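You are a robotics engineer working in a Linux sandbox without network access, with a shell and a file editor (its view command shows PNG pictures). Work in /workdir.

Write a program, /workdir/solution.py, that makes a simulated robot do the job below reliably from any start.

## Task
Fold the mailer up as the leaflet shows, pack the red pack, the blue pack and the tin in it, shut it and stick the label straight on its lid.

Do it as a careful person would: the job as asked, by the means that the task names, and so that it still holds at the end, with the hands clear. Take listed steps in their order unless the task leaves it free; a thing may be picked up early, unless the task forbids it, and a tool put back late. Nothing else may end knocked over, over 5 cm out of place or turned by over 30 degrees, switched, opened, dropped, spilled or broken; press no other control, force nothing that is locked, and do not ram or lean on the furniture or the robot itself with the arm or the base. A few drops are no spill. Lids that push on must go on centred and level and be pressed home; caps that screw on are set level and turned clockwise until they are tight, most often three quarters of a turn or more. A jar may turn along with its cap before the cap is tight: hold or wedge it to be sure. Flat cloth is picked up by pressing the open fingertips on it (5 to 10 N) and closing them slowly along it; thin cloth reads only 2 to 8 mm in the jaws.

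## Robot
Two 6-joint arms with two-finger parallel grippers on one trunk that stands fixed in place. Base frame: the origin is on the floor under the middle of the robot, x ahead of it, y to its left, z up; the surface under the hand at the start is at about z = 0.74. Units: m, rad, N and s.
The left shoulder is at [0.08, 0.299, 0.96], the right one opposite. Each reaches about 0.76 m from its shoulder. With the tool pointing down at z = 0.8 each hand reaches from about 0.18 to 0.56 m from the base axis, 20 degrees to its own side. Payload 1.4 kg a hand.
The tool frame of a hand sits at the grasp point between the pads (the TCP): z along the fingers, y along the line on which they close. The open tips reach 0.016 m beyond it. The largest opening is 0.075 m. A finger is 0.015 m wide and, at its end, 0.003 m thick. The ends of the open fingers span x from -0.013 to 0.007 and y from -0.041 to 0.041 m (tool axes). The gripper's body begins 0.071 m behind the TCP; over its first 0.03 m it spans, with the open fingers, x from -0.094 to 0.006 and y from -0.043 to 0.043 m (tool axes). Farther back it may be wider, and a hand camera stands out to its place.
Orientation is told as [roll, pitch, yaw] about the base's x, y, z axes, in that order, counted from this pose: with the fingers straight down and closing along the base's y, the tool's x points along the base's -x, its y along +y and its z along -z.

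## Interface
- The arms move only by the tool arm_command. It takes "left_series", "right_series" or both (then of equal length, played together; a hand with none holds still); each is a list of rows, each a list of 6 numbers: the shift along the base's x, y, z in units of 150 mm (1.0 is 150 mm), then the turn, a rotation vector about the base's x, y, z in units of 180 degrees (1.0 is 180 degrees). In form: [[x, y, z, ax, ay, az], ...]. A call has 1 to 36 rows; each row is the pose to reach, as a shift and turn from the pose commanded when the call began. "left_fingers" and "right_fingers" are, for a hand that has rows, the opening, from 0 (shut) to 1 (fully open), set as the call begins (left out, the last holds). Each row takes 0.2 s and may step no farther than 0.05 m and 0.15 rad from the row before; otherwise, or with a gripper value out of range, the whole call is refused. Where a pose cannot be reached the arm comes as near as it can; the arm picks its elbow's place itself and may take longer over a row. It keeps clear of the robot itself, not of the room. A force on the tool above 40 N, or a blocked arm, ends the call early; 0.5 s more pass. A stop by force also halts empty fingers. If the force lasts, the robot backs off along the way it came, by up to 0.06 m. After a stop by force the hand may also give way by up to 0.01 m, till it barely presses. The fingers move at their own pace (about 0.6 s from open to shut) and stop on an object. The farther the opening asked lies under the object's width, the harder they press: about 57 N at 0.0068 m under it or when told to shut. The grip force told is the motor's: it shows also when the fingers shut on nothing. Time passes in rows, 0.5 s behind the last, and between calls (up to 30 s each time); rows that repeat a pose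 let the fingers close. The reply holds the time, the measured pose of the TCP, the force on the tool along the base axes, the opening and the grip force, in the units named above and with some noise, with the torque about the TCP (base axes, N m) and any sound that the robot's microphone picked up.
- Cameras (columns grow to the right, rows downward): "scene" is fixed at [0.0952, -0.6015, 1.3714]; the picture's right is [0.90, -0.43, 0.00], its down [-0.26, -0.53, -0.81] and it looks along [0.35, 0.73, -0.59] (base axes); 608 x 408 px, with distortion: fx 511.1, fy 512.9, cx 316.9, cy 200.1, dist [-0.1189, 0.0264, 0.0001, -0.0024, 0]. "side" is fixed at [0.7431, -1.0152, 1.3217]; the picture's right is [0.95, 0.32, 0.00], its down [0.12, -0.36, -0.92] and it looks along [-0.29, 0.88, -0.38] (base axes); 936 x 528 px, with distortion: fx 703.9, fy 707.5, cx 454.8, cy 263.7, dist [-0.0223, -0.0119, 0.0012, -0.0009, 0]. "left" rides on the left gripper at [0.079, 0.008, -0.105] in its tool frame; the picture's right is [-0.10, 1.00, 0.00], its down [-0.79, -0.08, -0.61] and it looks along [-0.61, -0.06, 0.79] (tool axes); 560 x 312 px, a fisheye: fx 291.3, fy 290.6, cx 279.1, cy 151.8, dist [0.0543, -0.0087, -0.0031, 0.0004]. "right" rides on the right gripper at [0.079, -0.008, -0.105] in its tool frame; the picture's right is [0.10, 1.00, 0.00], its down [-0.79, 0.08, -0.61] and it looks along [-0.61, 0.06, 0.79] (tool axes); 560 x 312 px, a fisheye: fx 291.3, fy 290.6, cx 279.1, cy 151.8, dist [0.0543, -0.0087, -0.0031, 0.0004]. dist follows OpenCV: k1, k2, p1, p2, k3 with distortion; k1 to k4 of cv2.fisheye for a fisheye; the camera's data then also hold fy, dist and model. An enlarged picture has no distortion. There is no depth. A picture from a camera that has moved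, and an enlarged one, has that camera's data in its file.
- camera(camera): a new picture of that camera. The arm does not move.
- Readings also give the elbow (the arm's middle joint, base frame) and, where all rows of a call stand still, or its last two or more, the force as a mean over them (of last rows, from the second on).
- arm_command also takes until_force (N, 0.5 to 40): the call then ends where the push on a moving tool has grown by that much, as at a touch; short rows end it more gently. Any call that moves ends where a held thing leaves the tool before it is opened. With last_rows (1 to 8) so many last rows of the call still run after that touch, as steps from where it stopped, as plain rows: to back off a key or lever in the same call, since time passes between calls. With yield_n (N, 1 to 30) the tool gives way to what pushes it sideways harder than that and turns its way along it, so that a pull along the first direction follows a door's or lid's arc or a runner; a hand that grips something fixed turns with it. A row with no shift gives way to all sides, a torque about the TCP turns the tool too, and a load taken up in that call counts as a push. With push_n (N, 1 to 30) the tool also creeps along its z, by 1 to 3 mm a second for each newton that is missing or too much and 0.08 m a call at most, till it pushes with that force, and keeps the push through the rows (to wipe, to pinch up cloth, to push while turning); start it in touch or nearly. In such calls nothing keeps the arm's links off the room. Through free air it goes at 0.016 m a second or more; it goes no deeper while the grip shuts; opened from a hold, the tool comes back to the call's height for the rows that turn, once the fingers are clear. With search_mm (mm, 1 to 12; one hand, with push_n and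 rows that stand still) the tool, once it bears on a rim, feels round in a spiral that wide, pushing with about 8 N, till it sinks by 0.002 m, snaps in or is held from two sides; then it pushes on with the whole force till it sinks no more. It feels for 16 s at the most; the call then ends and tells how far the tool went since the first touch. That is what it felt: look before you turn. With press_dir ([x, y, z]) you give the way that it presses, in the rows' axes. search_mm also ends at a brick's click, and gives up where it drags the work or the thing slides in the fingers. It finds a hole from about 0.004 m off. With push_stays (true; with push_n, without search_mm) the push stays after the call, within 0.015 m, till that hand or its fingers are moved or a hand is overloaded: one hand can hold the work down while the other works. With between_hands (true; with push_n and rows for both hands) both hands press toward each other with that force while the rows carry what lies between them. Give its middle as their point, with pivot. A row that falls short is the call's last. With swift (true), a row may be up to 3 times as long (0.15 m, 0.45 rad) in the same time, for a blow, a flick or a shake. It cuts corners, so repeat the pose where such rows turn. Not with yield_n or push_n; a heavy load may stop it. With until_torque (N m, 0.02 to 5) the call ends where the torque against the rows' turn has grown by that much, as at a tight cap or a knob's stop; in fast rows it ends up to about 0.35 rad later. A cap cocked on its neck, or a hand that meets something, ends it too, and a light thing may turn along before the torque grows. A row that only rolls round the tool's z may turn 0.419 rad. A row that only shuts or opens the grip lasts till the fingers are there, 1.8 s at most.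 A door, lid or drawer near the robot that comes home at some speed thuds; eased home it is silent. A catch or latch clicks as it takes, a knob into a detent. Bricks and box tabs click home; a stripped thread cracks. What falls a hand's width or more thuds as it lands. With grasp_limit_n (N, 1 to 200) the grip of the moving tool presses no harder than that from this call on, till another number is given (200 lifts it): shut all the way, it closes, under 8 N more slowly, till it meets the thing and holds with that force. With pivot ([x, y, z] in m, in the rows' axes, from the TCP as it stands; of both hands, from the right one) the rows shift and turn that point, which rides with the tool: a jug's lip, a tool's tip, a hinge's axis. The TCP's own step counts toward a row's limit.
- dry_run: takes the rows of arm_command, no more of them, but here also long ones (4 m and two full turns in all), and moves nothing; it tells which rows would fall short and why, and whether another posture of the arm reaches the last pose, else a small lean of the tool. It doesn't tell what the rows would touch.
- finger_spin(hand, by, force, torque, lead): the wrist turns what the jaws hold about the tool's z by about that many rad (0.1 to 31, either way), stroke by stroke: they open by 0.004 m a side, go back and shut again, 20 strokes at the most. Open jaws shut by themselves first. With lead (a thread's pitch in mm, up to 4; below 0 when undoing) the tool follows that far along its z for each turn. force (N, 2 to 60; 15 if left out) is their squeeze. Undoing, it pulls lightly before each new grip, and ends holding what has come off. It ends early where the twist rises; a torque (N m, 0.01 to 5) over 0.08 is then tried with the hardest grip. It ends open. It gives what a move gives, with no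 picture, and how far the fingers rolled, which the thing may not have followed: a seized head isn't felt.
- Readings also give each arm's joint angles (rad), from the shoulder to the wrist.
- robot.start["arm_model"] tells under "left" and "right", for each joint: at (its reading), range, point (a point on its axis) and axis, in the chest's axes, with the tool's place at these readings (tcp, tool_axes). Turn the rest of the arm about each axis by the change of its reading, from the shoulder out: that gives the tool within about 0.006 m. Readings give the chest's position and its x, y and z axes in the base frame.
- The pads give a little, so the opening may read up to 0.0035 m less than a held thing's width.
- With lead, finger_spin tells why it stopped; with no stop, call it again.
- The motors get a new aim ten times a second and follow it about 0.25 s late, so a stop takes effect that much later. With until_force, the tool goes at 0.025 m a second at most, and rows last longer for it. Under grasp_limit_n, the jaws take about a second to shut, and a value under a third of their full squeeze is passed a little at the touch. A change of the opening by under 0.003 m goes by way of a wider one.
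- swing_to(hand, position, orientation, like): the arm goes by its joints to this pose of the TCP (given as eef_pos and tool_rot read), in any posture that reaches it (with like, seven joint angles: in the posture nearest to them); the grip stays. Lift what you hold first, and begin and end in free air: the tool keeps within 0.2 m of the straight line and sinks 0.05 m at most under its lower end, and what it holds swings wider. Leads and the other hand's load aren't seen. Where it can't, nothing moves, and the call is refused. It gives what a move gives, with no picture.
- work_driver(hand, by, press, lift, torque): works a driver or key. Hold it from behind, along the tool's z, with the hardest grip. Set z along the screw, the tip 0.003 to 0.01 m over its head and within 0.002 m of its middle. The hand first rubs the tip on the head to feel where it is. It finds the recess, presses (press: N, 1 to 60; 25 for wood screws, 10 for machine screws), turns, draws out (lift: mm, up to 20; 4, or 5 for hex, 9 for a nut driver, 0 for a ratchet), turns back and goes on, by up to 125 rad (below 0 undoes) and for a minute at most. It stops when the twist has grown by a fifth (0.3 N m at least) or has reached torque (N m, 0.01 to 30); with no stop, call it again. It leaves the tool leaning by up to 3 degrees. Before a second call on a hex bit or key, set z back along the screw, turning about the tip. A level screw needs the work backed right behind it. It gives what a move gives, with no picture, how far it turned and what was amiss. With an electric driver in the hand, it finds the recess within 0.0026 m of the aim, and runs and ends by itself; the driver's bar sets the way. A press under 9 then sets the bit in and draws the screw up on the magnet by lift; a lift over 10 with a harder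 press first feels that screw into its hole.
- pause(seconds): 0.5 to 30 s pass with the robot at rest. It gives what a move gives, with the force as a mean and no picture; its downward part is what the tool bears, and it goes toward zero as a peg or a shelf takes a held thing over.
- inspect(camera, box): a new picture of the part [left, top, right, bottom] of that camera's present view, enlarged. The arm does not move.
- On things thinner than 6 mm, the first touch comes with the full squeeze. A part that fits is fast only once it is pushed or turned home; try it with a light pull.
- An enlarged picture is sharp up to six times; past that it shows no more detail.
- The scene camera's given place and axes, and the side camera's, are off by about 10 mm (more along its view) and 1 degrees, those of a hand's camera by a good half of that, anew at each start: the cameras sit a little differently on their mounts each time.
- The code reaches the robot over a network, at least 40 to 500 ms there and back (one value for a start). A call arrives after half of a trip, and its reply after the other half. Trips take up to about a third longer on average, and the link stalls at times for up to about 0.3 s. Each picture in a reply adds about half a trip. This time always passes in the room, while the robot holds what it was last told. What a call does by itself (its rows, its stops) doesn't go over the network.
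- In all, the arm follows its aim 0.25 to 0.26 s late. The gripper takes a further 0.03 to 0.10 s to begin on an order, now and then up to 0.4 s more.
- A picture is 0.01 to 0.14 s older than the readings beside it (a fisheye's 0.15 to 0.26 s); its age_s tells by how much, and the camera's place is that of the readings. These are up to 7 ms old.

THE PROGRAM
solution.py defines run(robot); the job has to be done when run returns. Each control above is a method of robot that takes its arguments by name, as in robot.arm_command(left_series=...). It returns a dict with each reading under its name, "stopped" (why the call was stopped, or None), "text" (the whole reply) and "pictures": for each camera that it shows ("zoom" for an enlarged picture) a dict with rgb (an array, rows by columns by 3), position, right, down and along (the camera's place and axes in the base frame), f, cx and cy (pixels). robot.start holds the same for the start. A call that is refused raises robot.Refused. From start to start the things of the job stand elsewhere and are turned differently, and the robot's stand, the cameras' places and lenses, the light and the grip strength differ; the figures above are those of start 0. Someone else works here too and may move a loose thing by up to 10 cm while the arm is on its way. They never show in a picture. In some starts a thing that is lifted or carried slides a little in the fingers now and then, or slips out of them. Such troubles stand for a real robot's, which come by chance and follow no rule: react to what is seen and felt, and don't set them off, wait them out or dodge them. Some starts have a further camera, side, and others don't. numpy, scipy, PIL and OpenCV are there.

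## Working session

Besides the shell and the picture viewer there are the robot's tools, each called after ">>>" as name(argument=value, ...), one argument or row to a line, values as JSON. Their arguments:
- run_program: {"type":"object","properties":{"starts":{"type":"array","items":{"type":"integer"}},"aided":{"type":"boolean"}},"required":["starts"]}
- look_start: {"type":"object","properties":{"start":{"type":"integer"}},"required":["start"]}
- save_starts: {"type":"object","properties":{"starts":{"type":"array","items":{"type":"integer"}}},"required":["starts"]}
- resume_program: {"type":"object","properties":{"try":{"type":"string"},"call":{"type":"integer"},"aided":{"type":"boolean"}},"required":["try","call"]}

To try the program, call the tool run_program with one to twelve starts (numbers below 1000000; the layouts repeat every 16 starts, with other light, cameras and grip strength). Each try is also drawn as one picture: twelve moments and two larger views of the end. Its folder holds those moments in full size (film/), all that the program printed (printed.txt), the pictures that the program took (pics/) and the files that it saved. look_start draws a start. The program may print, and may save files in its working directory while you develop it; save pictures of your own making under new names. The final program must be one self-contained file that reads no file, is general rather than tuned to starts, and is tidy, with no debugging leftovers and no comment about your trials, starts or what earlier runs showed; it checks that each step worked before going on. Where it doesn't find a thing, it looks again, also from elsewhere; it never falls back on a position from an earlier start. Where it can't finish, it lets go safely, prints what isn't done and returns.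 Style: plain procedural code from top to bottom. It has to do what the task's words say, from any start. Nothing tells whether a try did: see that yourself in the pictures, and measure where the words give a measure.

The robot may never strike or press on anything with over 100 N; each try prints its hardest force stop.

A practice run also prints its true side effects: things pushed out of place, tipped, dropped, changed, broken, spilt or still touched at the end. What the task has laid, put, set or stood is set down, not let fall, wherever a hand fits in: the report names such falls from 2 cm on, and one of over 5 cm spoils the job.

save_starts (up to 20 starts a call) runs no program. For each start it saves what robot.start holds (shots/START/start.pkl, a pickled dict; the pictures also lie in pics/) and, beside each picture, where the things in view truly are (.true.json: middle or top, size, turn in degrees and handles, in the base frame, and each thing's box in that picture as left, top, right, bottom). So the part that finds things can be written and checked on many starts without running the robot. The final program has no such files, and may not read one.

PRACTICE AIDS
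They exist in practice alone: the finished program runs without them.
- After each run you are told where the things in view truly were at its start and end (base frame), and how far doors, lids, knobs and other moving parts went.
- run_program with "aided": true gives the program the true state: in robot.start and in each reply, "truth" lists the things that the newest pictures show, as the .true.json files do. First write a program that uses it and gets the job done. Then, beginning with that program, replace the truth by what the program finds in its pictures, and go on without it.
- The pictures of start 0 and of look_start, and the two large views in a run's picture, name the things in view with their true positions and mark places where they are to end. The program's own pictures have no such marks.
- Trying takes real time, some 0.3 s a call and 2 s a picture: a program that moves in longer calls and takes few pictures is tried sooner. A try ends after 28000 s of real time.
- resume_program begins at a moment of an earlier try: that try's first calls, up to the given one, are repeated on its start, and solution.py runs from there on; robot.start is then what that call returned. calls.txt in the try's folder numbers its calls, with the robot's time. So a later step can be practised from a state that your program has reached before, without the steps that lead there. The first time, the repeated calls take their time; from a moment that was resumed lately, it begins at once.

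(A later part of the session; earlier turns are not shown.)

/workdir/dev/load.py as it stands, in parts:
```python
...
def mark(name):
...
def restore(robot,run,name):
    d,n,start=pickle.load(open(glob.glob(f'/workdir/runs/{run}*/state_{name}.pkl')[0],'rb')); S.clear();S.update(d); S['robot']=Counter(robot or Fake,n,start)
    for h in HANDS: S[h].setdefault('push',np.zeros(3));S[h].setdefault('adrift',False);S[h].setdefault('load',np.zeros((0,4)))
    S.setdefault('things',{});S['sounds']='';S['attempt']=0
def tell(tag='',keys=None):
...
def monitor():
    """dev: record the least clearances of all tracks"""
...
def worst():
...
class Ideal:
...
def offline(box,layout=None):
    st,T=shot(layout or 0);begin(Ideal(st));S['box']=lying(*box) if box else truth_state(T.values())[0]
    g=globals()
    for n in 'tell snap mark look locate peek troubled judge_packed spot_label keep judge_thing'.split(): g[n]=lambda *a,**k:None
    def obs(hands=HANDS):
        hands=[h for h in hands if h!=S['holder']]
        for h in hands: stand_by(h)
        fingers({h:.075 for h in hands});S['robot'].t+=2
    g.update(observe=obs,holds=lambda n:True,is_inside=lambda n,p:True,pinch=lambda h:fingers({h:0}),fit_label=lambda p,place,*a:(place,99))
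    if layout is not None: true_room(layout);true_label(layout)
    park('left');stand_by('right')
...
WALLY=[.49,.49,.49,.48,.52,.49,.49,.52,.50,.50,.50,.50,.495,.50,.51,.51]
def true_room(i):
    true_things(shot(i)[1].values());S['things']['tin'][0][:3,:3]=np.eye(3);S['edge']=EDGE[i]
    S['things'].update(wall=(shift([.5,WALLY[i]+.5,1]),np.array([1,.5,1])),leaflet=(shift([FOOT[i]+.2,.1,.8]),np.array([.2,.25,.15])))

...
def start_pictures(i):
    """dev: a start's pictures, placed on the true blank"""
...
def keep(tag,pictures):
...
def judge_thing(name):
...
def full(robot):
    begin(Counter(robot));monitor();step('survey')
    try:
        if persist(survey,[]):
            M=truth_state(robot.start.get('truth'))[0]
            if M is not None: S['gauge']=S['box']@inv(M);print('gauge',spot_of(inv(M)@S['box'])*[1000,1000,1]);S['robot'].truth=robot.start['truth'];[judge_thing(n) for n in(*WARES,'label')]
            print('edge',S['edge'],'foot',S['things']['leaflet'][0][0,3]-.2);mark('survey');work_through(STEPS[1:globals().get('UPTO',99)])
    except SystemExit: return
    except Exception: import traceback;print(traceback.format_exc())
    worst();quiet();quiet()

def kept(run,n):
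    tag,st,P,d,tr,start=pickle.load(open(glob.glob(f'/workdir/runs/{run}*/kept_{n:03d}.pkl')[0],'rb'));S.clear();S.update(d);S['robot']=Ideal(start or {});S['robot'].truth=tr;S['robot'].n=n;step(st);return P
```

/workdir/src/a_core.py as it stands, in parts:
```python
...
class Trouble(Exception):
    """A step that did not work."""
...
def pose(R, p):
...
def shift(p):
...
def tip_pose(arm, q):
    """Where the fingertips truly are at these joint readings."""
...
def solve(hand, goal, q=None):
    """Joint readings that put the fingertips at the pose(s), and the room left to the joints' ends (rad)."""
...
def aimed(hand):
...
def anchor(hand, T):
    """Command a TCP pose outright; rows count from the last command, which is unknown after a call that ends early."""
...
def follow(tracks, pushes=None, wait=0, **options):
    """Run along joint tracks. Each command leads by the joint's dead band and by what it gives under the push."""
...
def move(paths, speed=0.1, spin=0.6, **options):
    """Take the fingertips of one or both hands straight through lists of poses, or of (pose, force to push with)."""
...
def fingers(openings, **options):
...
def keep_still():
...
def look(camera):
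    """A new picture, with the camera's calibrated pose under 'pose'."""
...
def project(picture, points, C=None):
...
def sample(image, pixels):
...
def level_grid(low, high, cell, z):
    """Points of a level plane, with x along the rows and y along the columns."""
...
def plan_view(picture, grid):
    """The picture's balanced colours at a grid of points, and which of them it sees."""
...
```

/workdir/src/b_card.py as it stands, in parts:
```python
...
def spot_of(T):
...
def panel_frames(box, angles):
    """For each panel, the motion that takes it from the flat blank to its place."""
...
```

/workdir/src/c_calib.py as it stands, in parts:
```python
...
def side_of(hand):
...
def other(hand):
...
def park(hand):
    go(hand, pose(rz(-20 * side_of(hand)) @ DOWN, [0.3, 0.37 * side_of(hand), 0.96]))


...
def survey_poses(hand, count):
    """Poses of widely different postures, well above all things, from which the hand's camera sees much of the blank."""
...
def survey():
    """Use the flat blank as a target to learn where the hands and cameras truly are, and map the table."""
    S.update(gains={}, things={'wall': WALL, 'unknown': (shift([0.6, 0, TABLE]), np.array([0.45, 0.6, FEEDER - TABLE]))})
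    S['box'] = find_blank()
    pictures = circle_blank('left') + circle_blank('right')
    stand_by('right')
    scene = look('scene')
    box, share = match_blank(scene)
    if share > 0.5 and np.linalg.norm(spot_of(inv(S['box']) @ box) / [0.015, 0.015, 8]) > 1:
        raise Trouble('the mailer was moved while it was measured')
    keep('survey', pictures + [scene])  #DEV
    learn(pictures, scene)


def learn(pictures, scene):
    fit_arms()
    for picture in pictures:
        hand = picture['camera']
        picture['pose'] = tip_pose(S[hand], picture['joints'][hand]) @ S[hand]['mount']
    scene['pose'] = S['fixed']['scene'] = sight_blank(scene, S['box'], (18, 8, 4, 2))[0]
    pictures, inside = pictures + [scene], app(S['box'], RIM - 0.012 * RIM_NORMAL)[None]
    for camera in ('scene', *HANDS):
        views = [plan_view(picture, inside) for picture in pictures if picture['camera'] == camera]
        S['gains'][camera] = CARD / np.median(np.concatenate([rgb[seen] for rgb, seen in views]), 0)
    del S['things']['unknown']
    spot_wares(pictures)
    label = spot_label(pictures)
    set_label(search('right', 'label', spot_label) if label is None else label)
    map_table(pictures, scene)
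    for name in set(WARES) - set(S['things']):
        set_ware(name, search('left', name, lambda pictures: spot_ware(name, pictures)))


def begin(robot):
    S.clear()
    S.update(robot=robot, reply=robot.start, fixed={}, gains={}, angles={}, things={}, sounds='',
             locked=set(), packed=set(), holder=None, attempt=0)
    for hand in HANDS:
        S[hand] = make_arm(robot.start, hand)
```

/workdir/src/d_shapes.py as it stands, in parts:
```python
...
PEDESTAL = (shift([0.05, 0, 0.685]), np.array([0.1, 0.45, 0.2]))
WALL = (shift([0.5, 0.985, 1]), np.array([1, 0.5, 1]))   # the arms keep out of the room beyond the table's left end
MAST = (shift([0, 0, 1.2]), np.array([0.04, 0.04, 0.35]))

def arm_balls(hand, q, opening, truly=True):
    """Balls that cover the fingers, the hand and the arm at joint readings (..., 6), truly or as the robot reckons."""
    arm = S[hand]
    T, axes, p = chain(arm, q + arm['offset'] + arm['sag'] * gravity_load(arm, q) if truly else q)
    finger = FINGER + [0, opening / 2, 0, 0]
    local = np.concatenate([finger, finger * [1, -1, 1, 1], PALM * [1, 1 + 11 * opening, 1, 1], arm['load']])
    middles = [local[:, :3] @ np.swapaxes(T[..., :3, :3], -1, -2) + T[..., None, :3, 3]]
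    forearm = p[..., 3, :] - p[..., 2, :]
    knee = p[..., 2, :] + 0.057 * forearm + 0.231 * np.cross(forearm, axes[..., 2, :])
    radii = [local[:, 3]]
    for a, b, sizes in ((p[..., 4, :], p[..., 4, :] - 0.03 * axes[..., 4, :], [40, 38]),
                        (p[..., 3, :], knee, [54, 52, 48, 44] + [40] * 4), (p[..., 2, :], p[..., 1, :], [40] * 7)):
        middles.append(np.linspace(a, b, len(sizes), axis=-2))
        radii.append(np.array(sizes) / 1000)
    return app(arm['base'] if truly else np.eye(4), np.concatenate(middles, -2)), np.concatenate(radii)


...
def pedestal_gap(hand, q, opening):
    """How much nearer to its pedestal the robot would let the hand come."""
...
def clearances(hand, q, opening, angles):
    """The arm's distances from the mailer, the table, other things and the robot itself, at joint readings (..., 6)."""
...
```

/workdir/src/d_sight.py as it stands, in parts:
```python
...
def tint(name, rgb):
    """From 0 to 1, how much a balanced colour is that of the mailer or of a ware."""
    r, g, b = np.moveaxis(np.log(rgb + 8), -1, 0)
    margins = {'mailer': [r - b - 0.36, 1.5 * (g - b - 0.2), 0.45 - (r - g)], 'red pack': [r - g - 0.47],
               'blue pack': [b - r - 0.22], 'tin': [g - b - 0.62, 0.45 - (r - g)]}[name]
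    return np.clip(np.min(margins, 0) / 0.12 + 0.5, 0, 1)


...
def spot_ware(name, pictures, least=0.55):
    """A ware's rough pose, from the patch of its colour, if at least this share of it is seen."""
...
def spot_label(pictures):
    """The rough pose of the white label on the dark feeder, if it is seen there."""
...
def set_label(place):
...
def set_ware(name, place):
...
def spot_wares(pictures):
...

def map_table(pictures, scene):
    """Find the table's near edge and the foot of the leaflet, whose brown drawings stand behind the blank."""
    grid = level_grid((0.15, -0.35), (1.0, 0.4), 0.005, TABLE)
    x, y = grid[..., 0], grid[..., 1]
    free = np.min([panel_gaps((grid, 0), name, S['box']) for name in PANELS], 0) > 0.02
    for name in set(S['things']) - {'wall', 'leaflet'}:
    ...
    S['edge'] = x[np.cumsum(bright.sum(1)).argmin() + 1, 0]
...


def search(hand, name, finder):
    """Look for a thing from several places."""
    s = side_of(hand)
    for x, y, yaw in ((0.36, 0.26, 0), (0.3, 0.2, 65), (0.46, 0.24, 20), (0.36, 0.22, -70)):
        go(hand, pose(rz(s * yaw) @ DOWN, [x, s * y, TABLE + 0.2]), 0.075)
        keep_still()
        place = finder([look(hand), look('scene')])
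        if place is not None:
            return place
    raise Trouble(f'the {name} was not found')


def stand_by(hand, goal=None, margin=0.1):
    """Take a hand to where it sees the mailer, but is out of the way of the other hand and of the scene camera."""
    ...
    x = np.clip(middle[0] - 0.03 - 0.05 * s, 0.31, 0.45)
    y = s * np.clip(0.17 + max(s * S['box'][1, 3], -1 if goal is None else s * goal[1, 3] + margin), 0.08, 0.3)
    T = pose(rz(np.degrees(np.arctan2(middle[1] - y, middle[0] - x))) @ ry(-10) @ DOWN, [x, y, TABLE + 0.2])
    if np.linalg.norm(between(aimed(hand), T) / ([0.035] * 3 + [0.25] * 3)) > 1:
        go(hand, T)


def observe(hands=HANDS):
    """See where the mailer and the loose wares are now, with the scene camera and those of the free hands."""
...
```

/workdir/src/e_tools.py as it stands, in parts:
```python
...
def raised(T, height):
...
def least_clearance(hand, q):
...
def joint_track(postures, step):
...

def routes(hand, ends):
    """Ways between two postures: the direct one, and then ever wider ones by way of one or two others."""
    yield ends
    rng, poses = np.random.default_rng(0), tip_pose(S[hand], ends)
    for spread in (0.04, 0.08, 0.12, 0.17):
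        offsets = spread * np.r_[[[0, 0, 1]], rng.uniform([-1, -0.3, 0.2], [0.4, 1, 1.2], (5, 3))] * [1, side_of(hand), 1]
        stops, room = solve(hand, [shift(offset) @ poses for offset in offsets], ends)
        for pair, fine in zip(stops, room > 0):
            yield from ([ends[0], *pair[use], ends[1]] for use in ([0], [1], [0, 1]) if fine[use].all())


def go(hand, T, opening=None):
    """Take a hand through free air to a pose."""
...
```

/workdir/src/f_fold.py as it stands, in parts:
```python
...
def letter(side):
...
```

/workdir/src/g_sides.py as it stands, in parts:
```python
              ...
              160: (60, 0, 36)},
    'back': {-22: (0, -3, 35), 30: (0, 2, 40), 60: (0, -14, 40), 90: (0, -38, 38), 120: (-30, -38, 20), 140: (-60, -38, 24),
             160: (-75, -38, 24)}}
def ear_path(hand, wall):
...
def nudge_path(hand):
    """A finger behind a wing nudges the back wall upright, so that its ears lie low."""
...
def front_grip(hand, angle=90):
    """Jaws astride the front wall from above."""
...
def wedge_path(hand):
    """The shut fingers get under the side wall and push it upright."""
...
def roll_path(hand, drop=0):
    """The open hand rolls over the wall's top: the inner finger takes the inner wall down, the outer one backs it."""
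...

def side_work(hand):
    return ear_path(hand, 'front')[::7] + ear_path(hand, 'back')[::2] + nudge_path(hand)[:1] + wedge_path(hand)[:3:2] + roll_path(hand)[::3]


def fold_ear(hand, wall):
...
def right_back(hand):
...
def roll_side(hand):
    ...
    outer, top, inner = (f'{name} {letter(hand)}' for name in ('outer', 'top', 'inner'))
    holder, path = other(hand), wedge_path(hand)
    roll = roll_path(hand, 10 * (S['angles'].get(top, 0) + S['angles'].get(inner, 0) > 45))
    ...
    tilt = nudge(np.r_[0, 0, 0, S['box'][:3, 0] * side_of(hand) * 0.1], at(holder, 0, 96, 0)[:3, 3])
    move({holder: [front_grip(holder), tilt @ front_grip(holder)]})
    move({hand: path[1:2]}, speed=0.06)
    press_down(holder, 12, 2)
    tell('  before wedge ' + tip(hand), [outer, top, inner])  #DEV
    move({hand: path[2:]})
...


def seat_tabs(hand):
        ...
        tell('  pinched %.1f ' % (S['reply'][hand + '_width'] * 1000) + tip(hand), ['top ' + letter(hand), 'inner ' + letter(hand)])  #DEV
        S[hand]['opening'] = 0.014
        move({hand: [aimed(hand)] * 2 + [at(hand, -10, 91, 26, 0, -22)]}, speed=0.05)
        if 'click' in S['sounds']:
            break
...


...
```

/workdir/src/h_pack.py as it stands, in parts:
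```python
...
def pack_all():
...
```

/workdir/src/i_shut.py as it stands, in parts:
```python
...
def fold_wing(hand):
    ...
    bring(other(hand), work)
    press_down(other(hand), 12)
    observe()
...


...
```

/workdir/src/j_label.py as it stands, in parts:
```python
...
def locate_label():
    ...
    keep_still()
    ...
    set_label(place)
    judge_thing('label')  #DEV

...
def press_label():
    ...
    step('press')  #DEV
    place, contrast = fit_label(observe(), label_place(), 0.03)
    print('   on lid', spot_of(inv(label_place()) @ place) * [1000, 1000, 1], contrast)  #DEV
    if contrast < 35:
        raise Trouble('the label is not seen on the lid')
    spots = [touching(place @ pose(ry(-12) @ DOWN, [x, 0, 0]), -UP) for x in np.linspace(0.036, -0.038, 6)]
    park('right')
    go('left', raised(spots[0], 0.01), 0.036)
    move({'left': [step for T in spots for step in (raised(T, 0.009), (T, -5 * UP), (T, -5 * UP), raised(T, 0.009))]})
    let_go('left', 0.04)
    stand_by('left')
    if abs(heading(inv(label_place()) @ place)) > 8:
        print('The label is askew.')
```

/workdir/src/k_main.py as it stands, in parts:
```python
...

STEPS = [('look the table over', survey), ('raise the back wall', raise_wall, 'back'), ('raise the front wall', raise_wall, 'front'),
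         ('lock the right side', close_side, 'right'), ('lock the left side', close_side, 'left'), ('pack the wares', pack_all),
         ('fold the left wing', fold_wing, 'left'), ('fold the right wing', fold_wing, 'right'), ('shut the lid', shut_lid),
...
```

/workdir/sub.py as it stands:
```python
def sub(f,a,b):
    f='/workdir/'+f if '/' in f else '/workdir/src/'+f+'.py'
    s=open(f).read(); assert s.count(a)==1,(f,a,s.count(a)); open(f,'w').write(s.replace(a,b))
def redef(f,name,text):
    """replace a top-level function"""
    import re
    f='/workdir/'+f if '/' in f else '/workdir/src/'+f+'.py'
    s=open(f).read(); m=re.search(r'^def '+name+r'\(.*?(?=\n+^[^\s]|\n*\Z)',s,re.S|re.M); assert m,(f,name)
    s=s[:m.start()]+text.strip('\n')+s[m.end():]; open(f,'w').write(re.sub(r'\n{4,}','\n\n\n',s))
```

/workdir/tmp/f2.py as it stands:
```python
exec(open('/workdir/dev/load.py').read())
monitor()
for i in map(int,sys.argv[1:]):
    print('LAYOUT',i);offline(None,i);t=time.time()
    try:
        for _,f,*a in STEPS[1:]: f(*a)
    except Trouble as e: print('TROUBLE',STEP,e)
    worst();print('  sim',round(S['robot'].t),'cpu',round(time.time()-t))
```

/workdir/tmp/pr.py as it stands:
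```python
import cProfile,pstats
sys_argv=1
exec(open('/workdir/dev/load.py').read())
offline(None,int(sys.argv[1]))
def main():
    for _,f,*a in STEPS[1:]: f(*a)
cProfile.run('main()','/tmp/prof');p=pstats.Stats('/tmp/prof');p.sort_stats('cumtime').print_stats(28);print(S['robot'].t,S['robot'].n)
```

```bash
cd /workdir; python3 - <<'E'
from sub import *
# arm model, wall
sub('d_shapes',"p[..., 4, :] - 0.03 * axes[..., 4, :], [40, 38]","p[..., 4, :] + 0.034 * side_of(hand) * axes[..., 4, :], [40, 39]")
sub('d_shapes',"WALL = (shift([0.5, 0.985, 1]), np.array([1, 0.5, 1]))   # the arms keep out of the room beyond the table's left end\n","")
sub('d_sight',"def map_table(pictures, scene):",'''def set_wall(y):
    S['wall'] = y
    S['things']['wall'] = shift([0.5, y + 0.5, 1]), np.array([1, 0.5, 1])


def find_wall(picture):
    """The wall on the left stands just beyond the dark gap at the table's end."""
    grid = level_grid((0.3, 0.38), (0.8, 0.62), 0.003, TABLE)
    rgb, seen = plan_view(picture, grid)
    drops = np.ma.array(np.log((rgb[:, :-3, 1] + 8) / (rgb[:, 3:, 1] + 8)), mask=~(seen[:, :-3] & seen[:, 3:]))
    drop = np.ma.median(drops, 0).filled(0) * (drops.count(0) > 20)
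    print('   wall', grid[0, drop.argmax(), 1] + 0.016, drop.max())  #DEV
    if drop.max() > 0.08:
        set_wall(grid[0, drop.argmax(), 1] + 0.016)


def map_table(pictures, scene):''')
sub('c_calib',"[0.3, 0.37 * side_of(hand), 0.96]","[0.3, 0.33 * side_of(hand), 0.96]")
sub('c_calib',"""things={'wall': WALL, 'unknown': (shift([0.6, 0, TABLE]), np.array([0.45, 0.6, FEEDER - TABLE]))})
""","""things={'unknown': (shift([0.6, 0, TABLE]), np.array([0.45, 0.6, FEEDER - TABLE]))})
    set_wall(0.43)
""")
sub('c_calib',"""    spot_wares(pictures)
    label = spot_label(pictures)
    set_label(search('right', 'label', spot_label) if label is None else label)
    map_table(pictures, scene)
    for name in set(WARES) - set(S['things']):
        set_ware(name, search('left', name, lambda pictures: spot_ware(name, pictures)))
""","""    spot_wares(pictures)
    label = spot_label(pictures)
    set_label(search('right', 'label', spot_label) if label is None else label)
    map_table(pictures, scene)


def find_wares():
    go('left', pose(DOWN, [0.37, 0.28, TABLE + 0.2]), 0.075)
    keep_still()
    pictures = [look('left')]
    fingers({'left': 0})
    pictures.append(look('left'))
    keep('wares', pictures)  #DEV
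    find_wall(pictures[-1])
    spot_wares(pictures)
    for name in set(WARES) - set(S['things']):
        set_ware(name, search('left', name, lambda pictures: spot_ware(name, pictures)))
""")
sub('k_main',"""STEPS = [('look the table over', survey), ('raise the back wall', raise_wall, 'back'), ('raise the front wall', raise_wall, 'front'),
""","""STEPS = [('look the table over', survey), ('find the wares', find_wares),
         ('raise the back wall', raise_wall, 'back'), ('raise the front wall', raise_wall, 'front'),
""")
redef('d_sight','search','''def search(hand, name, finder):
    """Look for a thing from several places, past the open and the shut fingers."""
    s = side_of(hand)
    for x, y, yaw in ((0.44, 0.27, 0), (0.3, 0.2, 65), (0.46, 0.2, 30), (0.36, 0.22, -70)):
        go(hand, pose(rz(s * yaw) @ DOWN, [x, s * y, TABLE + 0.2]))
        for opening in (0, 0.075):
            fingers({hand: opening})
            place = finder([look(hand), look('scene')])
            if place is not None:
                return place
    raise Trouble(f'the {name} was not found')
''')
sub('d_sight',"'tin': [g - b - 0.62, 0.45 - (r - g)]","'tin': [g - b - 0.58, 0.36 - (r - g)]")
sub('d_sight',"+ margin), 0.08, 0.3)","+ margin), 0.08, 0.3)\n    y = min(y, S['wall'] - 0.165)")
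# routes
redef('e_tools','routes','''def routes(hand, ends):
    """Ways between two postures: the direct one, ever wider ones, and last those that come close by the robot."""
    yield ends
    rng, poses, mirror = np.random.default_rng(0), tip_pose(S[hand], ends), np.array([1, side_of(hand), 1])
    detours = [[shift(spread * offset * mirror) @ poses for offset in (UP, *rng.uniform([-1, -0.3, 0.2], [0.4, 1, 1.2], (5, 3)))]
               for spread in (0.04, 0.08, 0.12, 0.17)]
    detours.append([[pose(T[:3, :3], spot * mirror) for T in poses] for spot in product((0.4, 0.31), (0.32, 0.22), (0.85, 0.92))])
    for pairs in detours:
        stops, room = solve(hand, pairs, ends)
        for pair, fine in zip(stops, room > 0):
            yield from ([ends[0], *pair[use], ends[1]] for use in ([0], [1], [0, 1]) if fine[use].all())
''')
# sides
sub('g_sides',"'back': {-22: (0, -3, 35), 30: (0, 2, 40), 60: (0, -14, 40), 90: (0, -38, 38), 120: (-30, -38, 20),","'back': {-22: (0, -5, 41), 30: (0, -4, 44), 60: (0, -22, 43), 90: (0, -38, 39), 120: (-30, -38, 22),")
redef('g_sides','side_work','''def side_work(hand):
    nudging = [] if S['locked'] else nudge_path(hand)[:1]
    return ear_path(hand, 'front')[::7] + ear_path(hand, 'back')[::2] + nudging + wedge_path(hand)[:3:2] + roll_path(hand)[::3]
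''')
redef('g_sides','press_down','''def is_folded(ear, picture):
    """Whether an ear's dark cut edge is seen along the floor's side rather than beyond it."""
    gray = np.log(np.float32(picture['rgb'][..., :2]).mean(2) + 8)
    dark = np.minimum(cv2.dilate(cv2.morphologyEx(gray, cv2.MORPH_BLACKHAT, np.ones((7, 7))), np.ones((5, 5))), 0.5)
    edge = RIM[(RIM_PANEL == list(PANELS).index(ear)) & (np.abs(RIM[:, :2]) > [0.095, 0.105]).all(1)]
    angles = np.arange(0, 111, 5)
    pixels = np.array([project(picture, app(panel_frames(S['box'], {**S['angles'], ear: a})[ear], edge)) for a in angles])
    scores = np.max([sample(dark, pixels + offset).mean(1) for offset in product((-3, 0, 3), repeat=2)], 0)
    print('   ear seen', ear, scores[angles >= 75].max().round(2), scores[angles < 60].max().round(2)) if S['angles'].get(ear, 0) > 45 else None  #DEV
    return S['angles'].get(ear, 0) > 45 and scores[angles >= 75].max() + 0.035 > scores[angles < 60].max()


def fold_ears(hand, picture):
    """Fold the ears of one side in, and again if they are not seen to stay there."""
    for again in range(3):
        walls = [wall for wall in ('back', 'front')
                 if S['angles'].get('outer ' + letter(hand), 0) < 25 and not is_folded(f'{wall} ear {letter(hand)}', picture)]
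        if again and not walls:
            break
        for wall in walls:
            fold_ear(hand, wall)
        if not S['locked']:
            right_back(hand)
        picture = observe()[0]


def press_down(hand, force):
    move({hand: [(aimed(hand), -force * UP)]})
''')
sub('g_sides',"""    move({holder: [front_grip(holder), tilt @ front_grip(holder)]})
    move({hand: path[1:2]}, speed=0.06)
    press_down(holder, 12, 2)
""","""    move({holder: [grip, tilt @ grip]})
    move({hand: path[1:2]}, speed=0.06)
    move({holder: [(grip, way(holder, 0, -2, -12))]})
""")
sub('g_sides',"holder, path = other(hand), wedge_path(hand)","holder, grip, path = other(hand), aimed(other(hand)), wedge_path(hand)")
sub('g_sides',"""        S[hand]['opening'] = 0.014
        move({hand: [aimed(hand)] * 2 + [at(hand, -10, 91, 26, 0, -22)]}, speed=0.05)
        if 'click' in S['sounds']:""","""        empty, S[hand]['opening'] = S['reply'][hand + '_width'] < 0.0075, 0.014
        move({hand: [aimed(hand)] * 2 + [at(hand, -10, 91, 26, 0, -22)]}, speed=0.05)
        if empty or 'click' in S['sounds']:""")
sub('g_sides',"""    observe()
    if S['angles'].get(outer, 0) < 25:
        for wall, ear in (('back', back_ear), ('front', front_ear)):
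            if S['angles'].get(ear, 0) < 80:
                fold_ear(hand, wall)
    if S['angles'].get(outer, 0) < 78:
        S['sounds'] = ''
        right_back(hand)
        observe()
        if min(S['angles'][front_ear], S['angles'][back_ear]) < 60 and S['angles'].get(outer, 0) < 25:
            raise Trouble(f'an ear on the {hand} sprang back')
""","""    picture = observe()[0]
    if S['angles'].get(outer, 0) < 78:
        S['sounds'] = ''
        fold_ears(hand, picture)
""")
s=open('dev/load.py').read()
import re
s=re.sub(r'WALLY=.*','WALLY=np.array([.43,.432,.432,.483,.531,.432,.483,.48,.48,.435,.483,.483,.483,.48,.48,.432])+.0115',s)
s=s.replace("S['things'].update(wall=(shift([.5,WALLY[i]+.5,1]),np.array([1,.5,1])),","set_wall(WALLY[i]);S['things'].update(")
s=s.replace("g.update(observe=obs,","S['wall']=.49;g.update(observe=lambda *a:obs(*a) or [0],is_folded=lambda e,p:S['angles'].get(e,0)>45,")
s=s.replace("S.setdefault('things',{});","S.setdefault('things',{});S.setdefault('wall',.485);")
s=s.replace("S['robot'].truth=tr;S['robot'].n=n;","S.setdefault('wall',.485);S['robot'].truth=tr;S['robot'].n=n;")
s=s.replace("[judge_thing(n) for n in(*WARES,'label')]","judge_thing('label')").replace("mark('survey');","")
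open('dev/load.py','w').write(s)
E
sed -i 's/STEPS\[1:\]/STEPS[2:]/' tmp/f2.py tmp/pr.py tmp/f3.py; grep -n "press_down" src/*; ./off 0 1 2 5 9 15
```

```text
src/g_sides.py:86:def press_down(hand, force):
src/g_sides.py:103:        press_down(hand, 0)
src/g_sides.py:177:    press_down(holder, 8)
src/i_shut.py:36:    press_down(other(hand), 12)
src/i_shut.py:122:            press_down('left', 12)

L 0; round L 25 [35.1 -1.5 -11.4] [31. 5. 6.]; back L 14 [31 5 6] [29 5 0] [33 10 6] [35 -3 -24]; front L 16 [35 -3 -24] [39 -3 0] [37 0 -18] [37 0 -12]; side L 15 [37 0 -12] [39 7 0]; side R 19 [39 7 0] [39 2 0]; wing R 20 [39 2 0] [39 2 0]; roomiest wing R -2; wing L 8 [39 2 0] [39 -3 12]; roomiest label R -2; tight: crease r/room=2 tuck l/pedestal=-2 label r/feeder=-4 stick r/room=1; sim 679 cpu 40;
L 2; round L 36 [29.5 6.3 -7.2] [33. 5. 6.]; back L 15 [33 5 6] [33 5 6] [33 5 6] [39 5 -6]; front L 17 [39 5 -6] [37 0 6] [35 2 0] [35 2 0]; side L 19 [35 2 0] [37 2 6]; side R 20 [37 2 6] [39 2 6]; roomiest pack L -34; aside red pack [0.51 .37]; go L 3 -9; go L 3 -1; wing R 20 [39 2 6] [39 2 0]; roomiest wing R -3; wing L 11 [39 2 0] [41 2 12]; roomiest label R -3; tight: back first l/tin=5 crease r/room=2 tuck l/pedestal=2 label r/room=1 label r/feeder=-5; sim 685 cpu 39;
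L 9; round L 20 [47.2 4.5 -132. ] [38. -0. .]; back L 14 [38 0 0] [40 0 -6] [40 0 -6] [40 0 -6]; front L 19 [40 0 -6] [40 0 6] [40 0 6] [40 0 6]; side L 20 [40 0 6] [40 0 6]; side R 20 [40 0 6] [40 0 6]; wing R 20 [40 0 6] [40 0 0]; roomiest wing R -4; wing L 10 [40 0 0] [40 0 12]; roomiest label R -4; tight: tuck l/pedestal=-0 label r/room=0 label r/feeder=-4; sim 688 cpu 35;
L 1; round R 27 [29.1 -7.9 -17. ] [33. 2.5 . ]; aside red pack [0.54 .35]; aside blue pack [0.54 .26]; back R 18 [33 2 0] [33 2 0] [35 0 0] [41 2 0]; front L 16 [41 2 0] [35 0 6] [35 5 6] [35 5 0]; side L 18 [35 5 0] [39 10 -6]; side R 18 [39 10 -6] [39 2 6]; go L 3 -9; roomiest pack L -1; roomiest pack L -1; wing R 19 [39 2 6] [39 5 6]; roomiest wing R -2; wing L 7 [39 5 6] [39 -3 12]; go R 4 -2; roomiest label R -2; tight: pack l/pedestal=-5 tuck l/pedestal=-2 label r/feeder=-4 stick r/room=1; sim 713 cpu 46;
L 5; round R 33 [36.8 -3.9 -16. ] [39. -0. .]; aside blue pack [0.59 .35]; back R 19 [39 0 0] [39 0 6] [39 0 6] [41 0 0]; front L 18 [41 0 0] [39 2 6] [39 5 6] [39 5 0]; side L 19 [39 5 0] [39 10 -6]; side R 18 [39 10 -6] [39 2 -6]; roomiest pack L -16; roomiest aside L -5; aside red pack [0.49 .35]; wing R 20 [39 2 -6] [39 2 -6]; roomiest wing R -2; wing L 7 [39 2 -6] [39 -3 12]; go R 4 -2; roomiest label R -2; tight: side roll r/room=1 wing r/room=1 tuck l/pedestal=-2 label r/feeder=-4 stick r/room=1; sim 709 cpu 45;
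L 15; round L 31 [47.6 12.1 -116. ] [37. 7.5 . ]; back L 19 [37 7 0] [37 7 0] [37 7 0] [41 7 0]; front L 18 [41 7 0] [39 7 6] [39 7 6] [39 7 0]; side L 19 [39 7 0] [39 7 12]; side R 19 [39 7 12] [39 2 6]; wing R 20 [39 2 6] [39 2 0]; roomiest wing R -2; wing L 8 [39 2 0] [39 -3 12]; go R 4 -2; roomiest label R -2; tight: tuck l/pedestal=-3 label r/feeder=-4 stick r/room=1; sim 694 cpu 47;
```

```bash
cd /workdir; cat > tmp/a1.py <<'E'
exec(open('/workdir/dev/load.py').read())
for i in (0,3,4,8,15):
    P,T=start_pictures(i);S['things']={};find_wall(P[1])
    S['things']={'unknown': (shift([0.6, 0, TABLE]), np.array([0.45, 0.6, FEEDER - TABLE]))};set_wall(.43)
    for h in HANDS:
        park(other(h))
        for T in survey_poses(h,8): go(h,T,.075)
    stand_by('right');go('left', pose(DOWN, [0.37, 0.28, TABLE + 0.2]), 0.075)
    for x, y, yaw in ((0.44, 0.27, 0), (0.3, 0.2, 65), (0.46, 0.2, 30), (0.36, 0.22, -70)): go('left', pose(rz(yaw) @ DOWN, [x, y, TABLE + 0.2]))
offline(None,0);st=S['robot'].start;kept('075_start16',422);S['robot']=Ideal(st);set_wall(.444);monitor();t=time.time()
pack_all();worst();print(time.time()-t)
E
python3 tmp/a1.py
```

```text
   wall 0.44100000000000006 0.43595707
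   wall 0.4920000000000001 0.39746934
   wall 0.5430000000000001 0.35911924
   wall 0.4890000000000001 0.24048933
   wall 0.44400000000000006 0.4039484
   roomiest pack left -17
   roomiest aside left -17
   aside red pack [0.59 0.35]
   go left 3 -20Traceback (most recent call last):
  File "/workdir/tmp/a1.py", line 11, in <module>
    pack_all();worst();print(time.time()-t)
    ~~~~~~~~^^
  File "/workdir/src/h_pack.py", line 73, in pack_all
    pack(name)
    ~~~~^^^^^^
  File "/workdir/src/h_pack.py", line 27, in pack
    go('left', raised(T, 0.07))
    ~~^^^^^^^^^^^^^^^^^^^^^^^^^
  File "/workdir/src/e_tools.py", line 86, in go
    raise Trouble(f'the {hand} hand has no free way to {T[:3, 3].round(3)}')
Trouble: the left hand has no free way to [0.45 0.05 0.83]
```

```bash
cd /workdir; cat > tmp/a1.py <<'E'
exec(open('/workdir/dev/load.py').read())
offline(None,0);st=S['robot'].start;kept('075_start16',422);S['robot']=Ideal(st);set_wall(.444)
r0=routes;R=[]
def routes(h,e):
    R.clear()
    for r in r0(h,e): R.append(r);yield r
try: pack_all()
except Trouble as e: print(e)
print(len(R),spot_of(S['box']),{k:spot_of(v[0]) for k,v in S['things'].items()})
sc=[least_clearance('left',joint_track(r,.07)).min() for r in R]
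for r in (R[0],R[np.argmax(sc)],R[-1]):
    t=joint_track(r,.14);cl=clearances('left',t,S['left']['opening'],S['angles']);print()
    for i in range(len(t)): print(np.degrees(t[i]).round(),tip_pose(S['left'],t[i])[:3,3],{k[:3]:round(v[i]*1000) for k,v in cl.items() if v[i]<.025})
E
python3 tmp/a1.py| sed "s/  */ /g; s/'//g"
```

```text
 roomiest pack left -17
 roomiest aside left -17
 aside red pack [0.59 0.35]
 go left 3 -20
the left hand has no free way to [0.45 0.05 0.83]
97 [ 0.43 0.1 17.98] {wall: array([0.5 , 0.94, 0. ]), tin: array([0.52, 0.29, 0. ]), feeder: array([ 0.52, -0.27, -14. ]), leaflet: array([0.87, 0.1 , 0. ]), blue pack: array([0.45, 0.39, 0. ])}

[-7. 44. 89. 14. 84. -5.] [0.58 0.35 0.79] {}
[-4. 43. 90. 14. 86. -0.] [0.58 0.32 0.79] {thi: 22}
[ 1. 42. 92. 15. 89. 5.] [0.57 0.28 0.8 ] {mai: 15, bod: 15, thi: 23}
[ 6. 40. 93. 16. 92. 12.] [0.56 0.24 0.8 ] {mai: -4, bod: -4}
[11. 38. 95. 16. 95. 19.] [0.55 0.2 0.81] {mai: -7, bod: -7}
[16. 36. 97. 17. 98. 27.] [0.53 0.17 0.81] {mai: -15, bod: -15}
[ 22. 34. 99. 18. 101. 34.] [0.51 0.13 0.82] {mai: -28, bod: -28}
[ 26. 33. 101. 18. 104. 40.] [0.49 0.1 0.82] {mai: -14, bod: -14}
[ 30. 31. 102. 19. 107. 46.] [0.47 0.08 0.82] {mai: -19, bod: -19}
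[ 34. 30. 104. 19. 109. 50.] [0.46 0.06 0.83] {mai: -15, bod: -15}
[ 36. 29. 104. 20. 110. 53.] [0.45 0.05 0.83] {mai: -2, bod: -2}

[-7. 44. 89. 14. 84. -5.] [0.58 0.35 0.79] {}
[-6. 41. 92. 15. 85. -4.] [0.57 0.34 0.81] {}
[-4. 36. 95. 17. 86. -2.] [0.56 0.32 0.82] {}
[-2. 32. 98. 18. 87. -1.] [0.55 0.31 0.84] {}
[ 0. 27. 101. 20. 88. 1.] [0.53 0.29 0.86] {}
[ 3. 22. 105. 21. 90. 3.] [0.51 0.27 0.87] {}
[ 5. 16. 109. 23. 91. 5.] [0.48 0.26 0.89] {mai: 8, bod: 8}
[ 8. 10. 113. 25. 92. 7.] [0.46 0.25 0.9 ] {mai: -1, bod: -1}
[ 10. 4. 118. 27. 94. 10.] [0.43 0.24 0.91] {mai: 6, bod: 6}
[ 13. -2. 122. 29. 95. 12.] [0.4 0.23 0.92] {mai: 13, bod: 13}
[ 15. -8. 126. 31. 97. 14.] [0.37 0.22 0.92] {}
[ 18. -14. 131. 33. 98. 16.] [0.34 0.22 0.92] {}
[ 21. -20. 135. 35. 100. 19.] [0.32 0.22 0.92] {}
[ 23. -18. 134. 34. 101. 22.] [0.32 0.21 0.92] {}
[ 24. -12. 130. 32. 102. 26.] [0.34 0.19 0.92] {}
[ 26. -6. 127. 30. 103. 30.] [0.36 0.17 0.91] {}
[ 28. -1. 123. 29. 104. 33.] [0.38 0.16 0.91] {}
[ 29. 4. 120. 27. 105. 37.] [0.39 0.14 0.9 ] {mai: 24, bod: 24}
[ 30. 9. 117. 26. 106. 40.] [0.4 0.12 0.89] {mai: 16, bod: 16}
[ 32. 14. 114. 24. 107. 43.] [0.42 0.11 0.88] {mai: 10, bod: 10}
[ 33. 18. 112. 23. 108. 45.] [0.43 0.09 0.87] {mai: 6, bod: 6}
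[ 34. 21. 109. 22. 108. 48.] [0.43 0.08 0.85] {mai: 3, bod: 3}
[ 35. 25. 107. 21. 109. 50.] [0.44 0.07 0.84] {mai: 1, bod: 1}
[ 35. 27. 106. 20. 110. 51.] [0.44 0.06 0.84] {mai: -1, bod: -1}
[ 36. 29. 104. 20. 110. 53.] [0.45 0.05 0.83] {mai: -2, bod: -2}

[-7. 44. 89. 14. 84. -5.] [0.58 0.35 0.79] {}
[-6. 41. 92. 15. 85. -4.] [0.57 0.34 0.81] {}
[-4. 36. 95. 17. 86. -2.] [0.56 0.32 0.82] {}
[-2. 32. 98. 18. 87. -1.] [0.55 0.31 0.84] {}
[ 0. 27. 101. 20. 88. 1.] [0.53 0.29 0.86] {}
[ 3. 22. 105. 21. 90. 3.] [0.51 0.28 0.87] {}
[ 5. 16. 109. 23. 91. 5.] [0.48 0.26 0.89] {mai: 8, bod: 8}
[ 7. 10. 113. 25. 92. 7.] [0.46 0.25 0.9 ] {mai: -1, bod: -1}
[ 10. 5. 117. 27. 94. 10.] [0.43 0.24 0.91] {mai: 7, bod: 7}
[ 13. -2. 122. 29. 95. 12.] [0.4 0.23 0.92] {mai: 12, bod: 12}
[ 15. -8. 126. 31. 97. 14.] [0.37 0.22 0.92] {}
[ 18. -14. 131. 33. 98. 16.] [0.35 0.22 0.92] {}
[ 21. -20. 135. 35. 100. 19.] [0.32 0.22 0.92] {}
[ 21. -23. 138. 35. 101. 28.] [0.31 0.22 0.92] {}
[ 21. -23. 138. 34. 102. 39.] [0.31 0.22 0.92] {}
[ 22. -17. 134. 33. 103. 40.] [0.33 0.2 0.92] {}
[ 24. -11. 130. 31. 104. 42.] [0.35 0.19 0.92] {}
[ 26. -6. 127. 29. 105. 43.] [0.37 0.17 0.91] {}
[ 27. -0. 123. 28. 106. 45.] [0.38 0.15 0.91] {}
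[ 29. 5. 120. 27. 106. 46.] [0.4 0.14 0.9 ] {mai: 19, bod: 19}
[ 30. 10. 117. 25. 107. 48.] [0.41 0.12 0.89] {mai: 12, bod: 12}
[ 31. 14. 114. 24. 108. 49.] [0.42 0.1 0.88] {mai: 7, bod: 7}
[ 33. 18. 112. 23. 108. 50.] [0.43 0.09 0.87] {mai: 4, bod: 4}
[ 34. 22. 109. 22. 109. 51.] [0.44 0.08 0.85] {mai: 1, bod: 1}
[ 35. 25. 107. 21. 109. 51.] [0.44 0.07 0.84] {mai: 0, bod: 0}
[ 35. 27. 106. 20. 110. 52.] [0.45 0.06 0.84] {mai: -1, bod: -1}
[ 36. 29. 104. 20. 110. 53.] [0.45 0.05 0.83] {mai: -2, bod: -2}
```

```bash
cd /workdir; python3 - <<'E'
from sub import *
redef('e_tools','go','''def free_route(hand, ends):
    """The best way between two postures, and how far it falls short of the room that is wanted."""
    arm, rng = S[hand], np.random.default_rng(S['attempt'])
    end_gaps, end_places = least_clearance(hand, ends) - 0.002, tip_pose(arm, ends)[:, :3, 3]

    def rated(route):
        track = joint_track(route, 0.07)
        away = np.linalg.norm(tip_pose(arm, track)[:, None, :3, 3] - end_places, axis=2)
        lack = np.maximum(np.minimum(0.02, (end_gaps + 0.12 * away).min(1)) - least_clearance(hand, track), 0)
        return np.linalg.norm(lack, 4), lack.max(), route
    best = (np.inf, np.inf, ends)
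    for route in routes(hand, ends):
        best = min(best, rated(route), key=lambda entry: entry[0])
        if not best[0]:
            break
    for _ in range(250):
        if best[1] < 0.003:
            break
        stops = np.array(best[2][1:-1] if len(best[2]) > 2 else [ends.mean(0)])
        stops = np.clip(stops + rng.normal(0, 0.08, stops.shape), arm['range'][:, 0] + 0.03, arm['range'][:, 1] - 0.03)
        best = min(best, rated([ends[0], *stops, ends[1]]), key=lambda entry: entry[0])
    return best[2], best[1]


def go(hand, T, opening=None):
    """Take a hand through free air to a pose."""
    arm = S[hand]
    if arm['adrift']:
        anchor(hand, arm['sent'])
    arm['opening'] = arm['opening'] if opening is None else opening
    goal, room = solve(hand, T)
    if room < -0.08:
        raise Trouble(f'the {hand} hand cannot reach {T[:3, 3].round(3)}')
    route, lack = free_route(hand, np.array([arm['aim'], goal]))
    print('   go', hand, len(route), round(-lack * 1000)) if lack > 0.003 else None  #DEV
    if lack > 0.018:
        raise Trouble(f'the {hand} hand has no free way to {T[:3, 3].round(3)}')
    track = joint_track(route, 0.16)[1:]
    if pedestal_gap(hand, track, S['reply'][hand + '_width']).min() < 0:
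        fingers({hand: arm['opening']})
    follow({hand: track})
''')
sub('h_pack',"go('left', raised(T, 0.07))","go('left', shift(way('left', -0.018, 0, 0.076)) @ T)")
E
cat > tmp/a1.py <<'E'
exec(open('/workdir/dev/load.py').read())
offline(None,0);st=S['robot'].start;kept('075_start16',422);S['robot']=Ideal(st);set_wall(.444);monitor();t=time.time()
pack_all();worst();print(time.time()-t)
E
python3 tmp/a1.py &  ./off 11; wait
```

```text
   roomiest pack left -17
   roomiest aside left -17
   aside red pack [0.59 0.35]
   roomiest pack left -11
   roomiest aside left -11
   aside blue pack [0.44 0.35]
  tight: 
10.633169889450073

L 11; round L -76 [46.7 .8 64. ] [39. 12.5 6. ]; aside red pack [0.53 .41]; aside blue pack [0.43 .41]; back L 12 [39 12 6] [39 12 6] [37 17 18] [43 12 6]; front L -17 [43 12 6] [45 12 24] [33 22 18] [35 22 24]; aside blue pack [0.62 .31]; side L 17 [35 22 24] [35 22 12]; side R 16 [35 22 12] [43 10 18]; wing R 19 [43 10 18] [45 10 12]; roomiest wing R -3; wing L 10 [45 10 12] [41 2 12]; roomiest label R -3; tight: round r/feeder=-8 front first l/red pack=4 front second r/feeder=-10 front second l/red pack=4 take r/partner=-1 take r/feeder=4 side roll l/partner=-16 crease r/room=2 tuck l/pedestal=2 tuck r/feeder=-15 label r/feeder=-7; sim 716 cpu 42;
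```

```bash
cd /workdir; cat > brief <<'E'
#!/bin/bash
for d in /workdir/runs/$1*; do echo "== $(basename $d)"; /workdir/log 900 $(basename $d) | grep -v "^ \(steer\|roll\|hold\|engaged\|ear [lr]\|before\|wedged\|pinch\|set down\|pried\|turned\|over\|pressed l.*r at\|gathered\|landed\|pin \|off \|wing \|box d\|packed\)" | sed 's/^OBS \([0-9]*\) [a-z ]* err \(\[[^]]*\] [0-9.]*\).*/o\1\2/; s/^MARK \([a-zA-Z_]*\) call \([0-9]*\) t=\([0-9]*\).*/<\1 \2 \3s>\\/; s/ plan//g; s/ hold//; s/ pack//' | cut -c1-140 | tr '\n' ';' | sed 's/\\;/\n/g'; echo; done
E
chmod +x brief; python3 tmp/f3.py 4 2>&1 | tail -5 | cut -c1-200; ./devsol 2700 4
```

```text
OBS press [389.52 -22.2   12.11] 0.79 {'back': 91, 'wing L': 95, 'wing R': 92, 'lid': 90, 'tuck': 90}
   on lid [0. 0. 0.] 86.17558
The mailer is folded, packed, shut and labelled.
  tight: round l/tin=8 back ear r/partner=3 tuck l/pedestal=-3 label r/feeder=-4 stick r/room=1
sim 731.0999999999991 cpu 57.13517355918884
```

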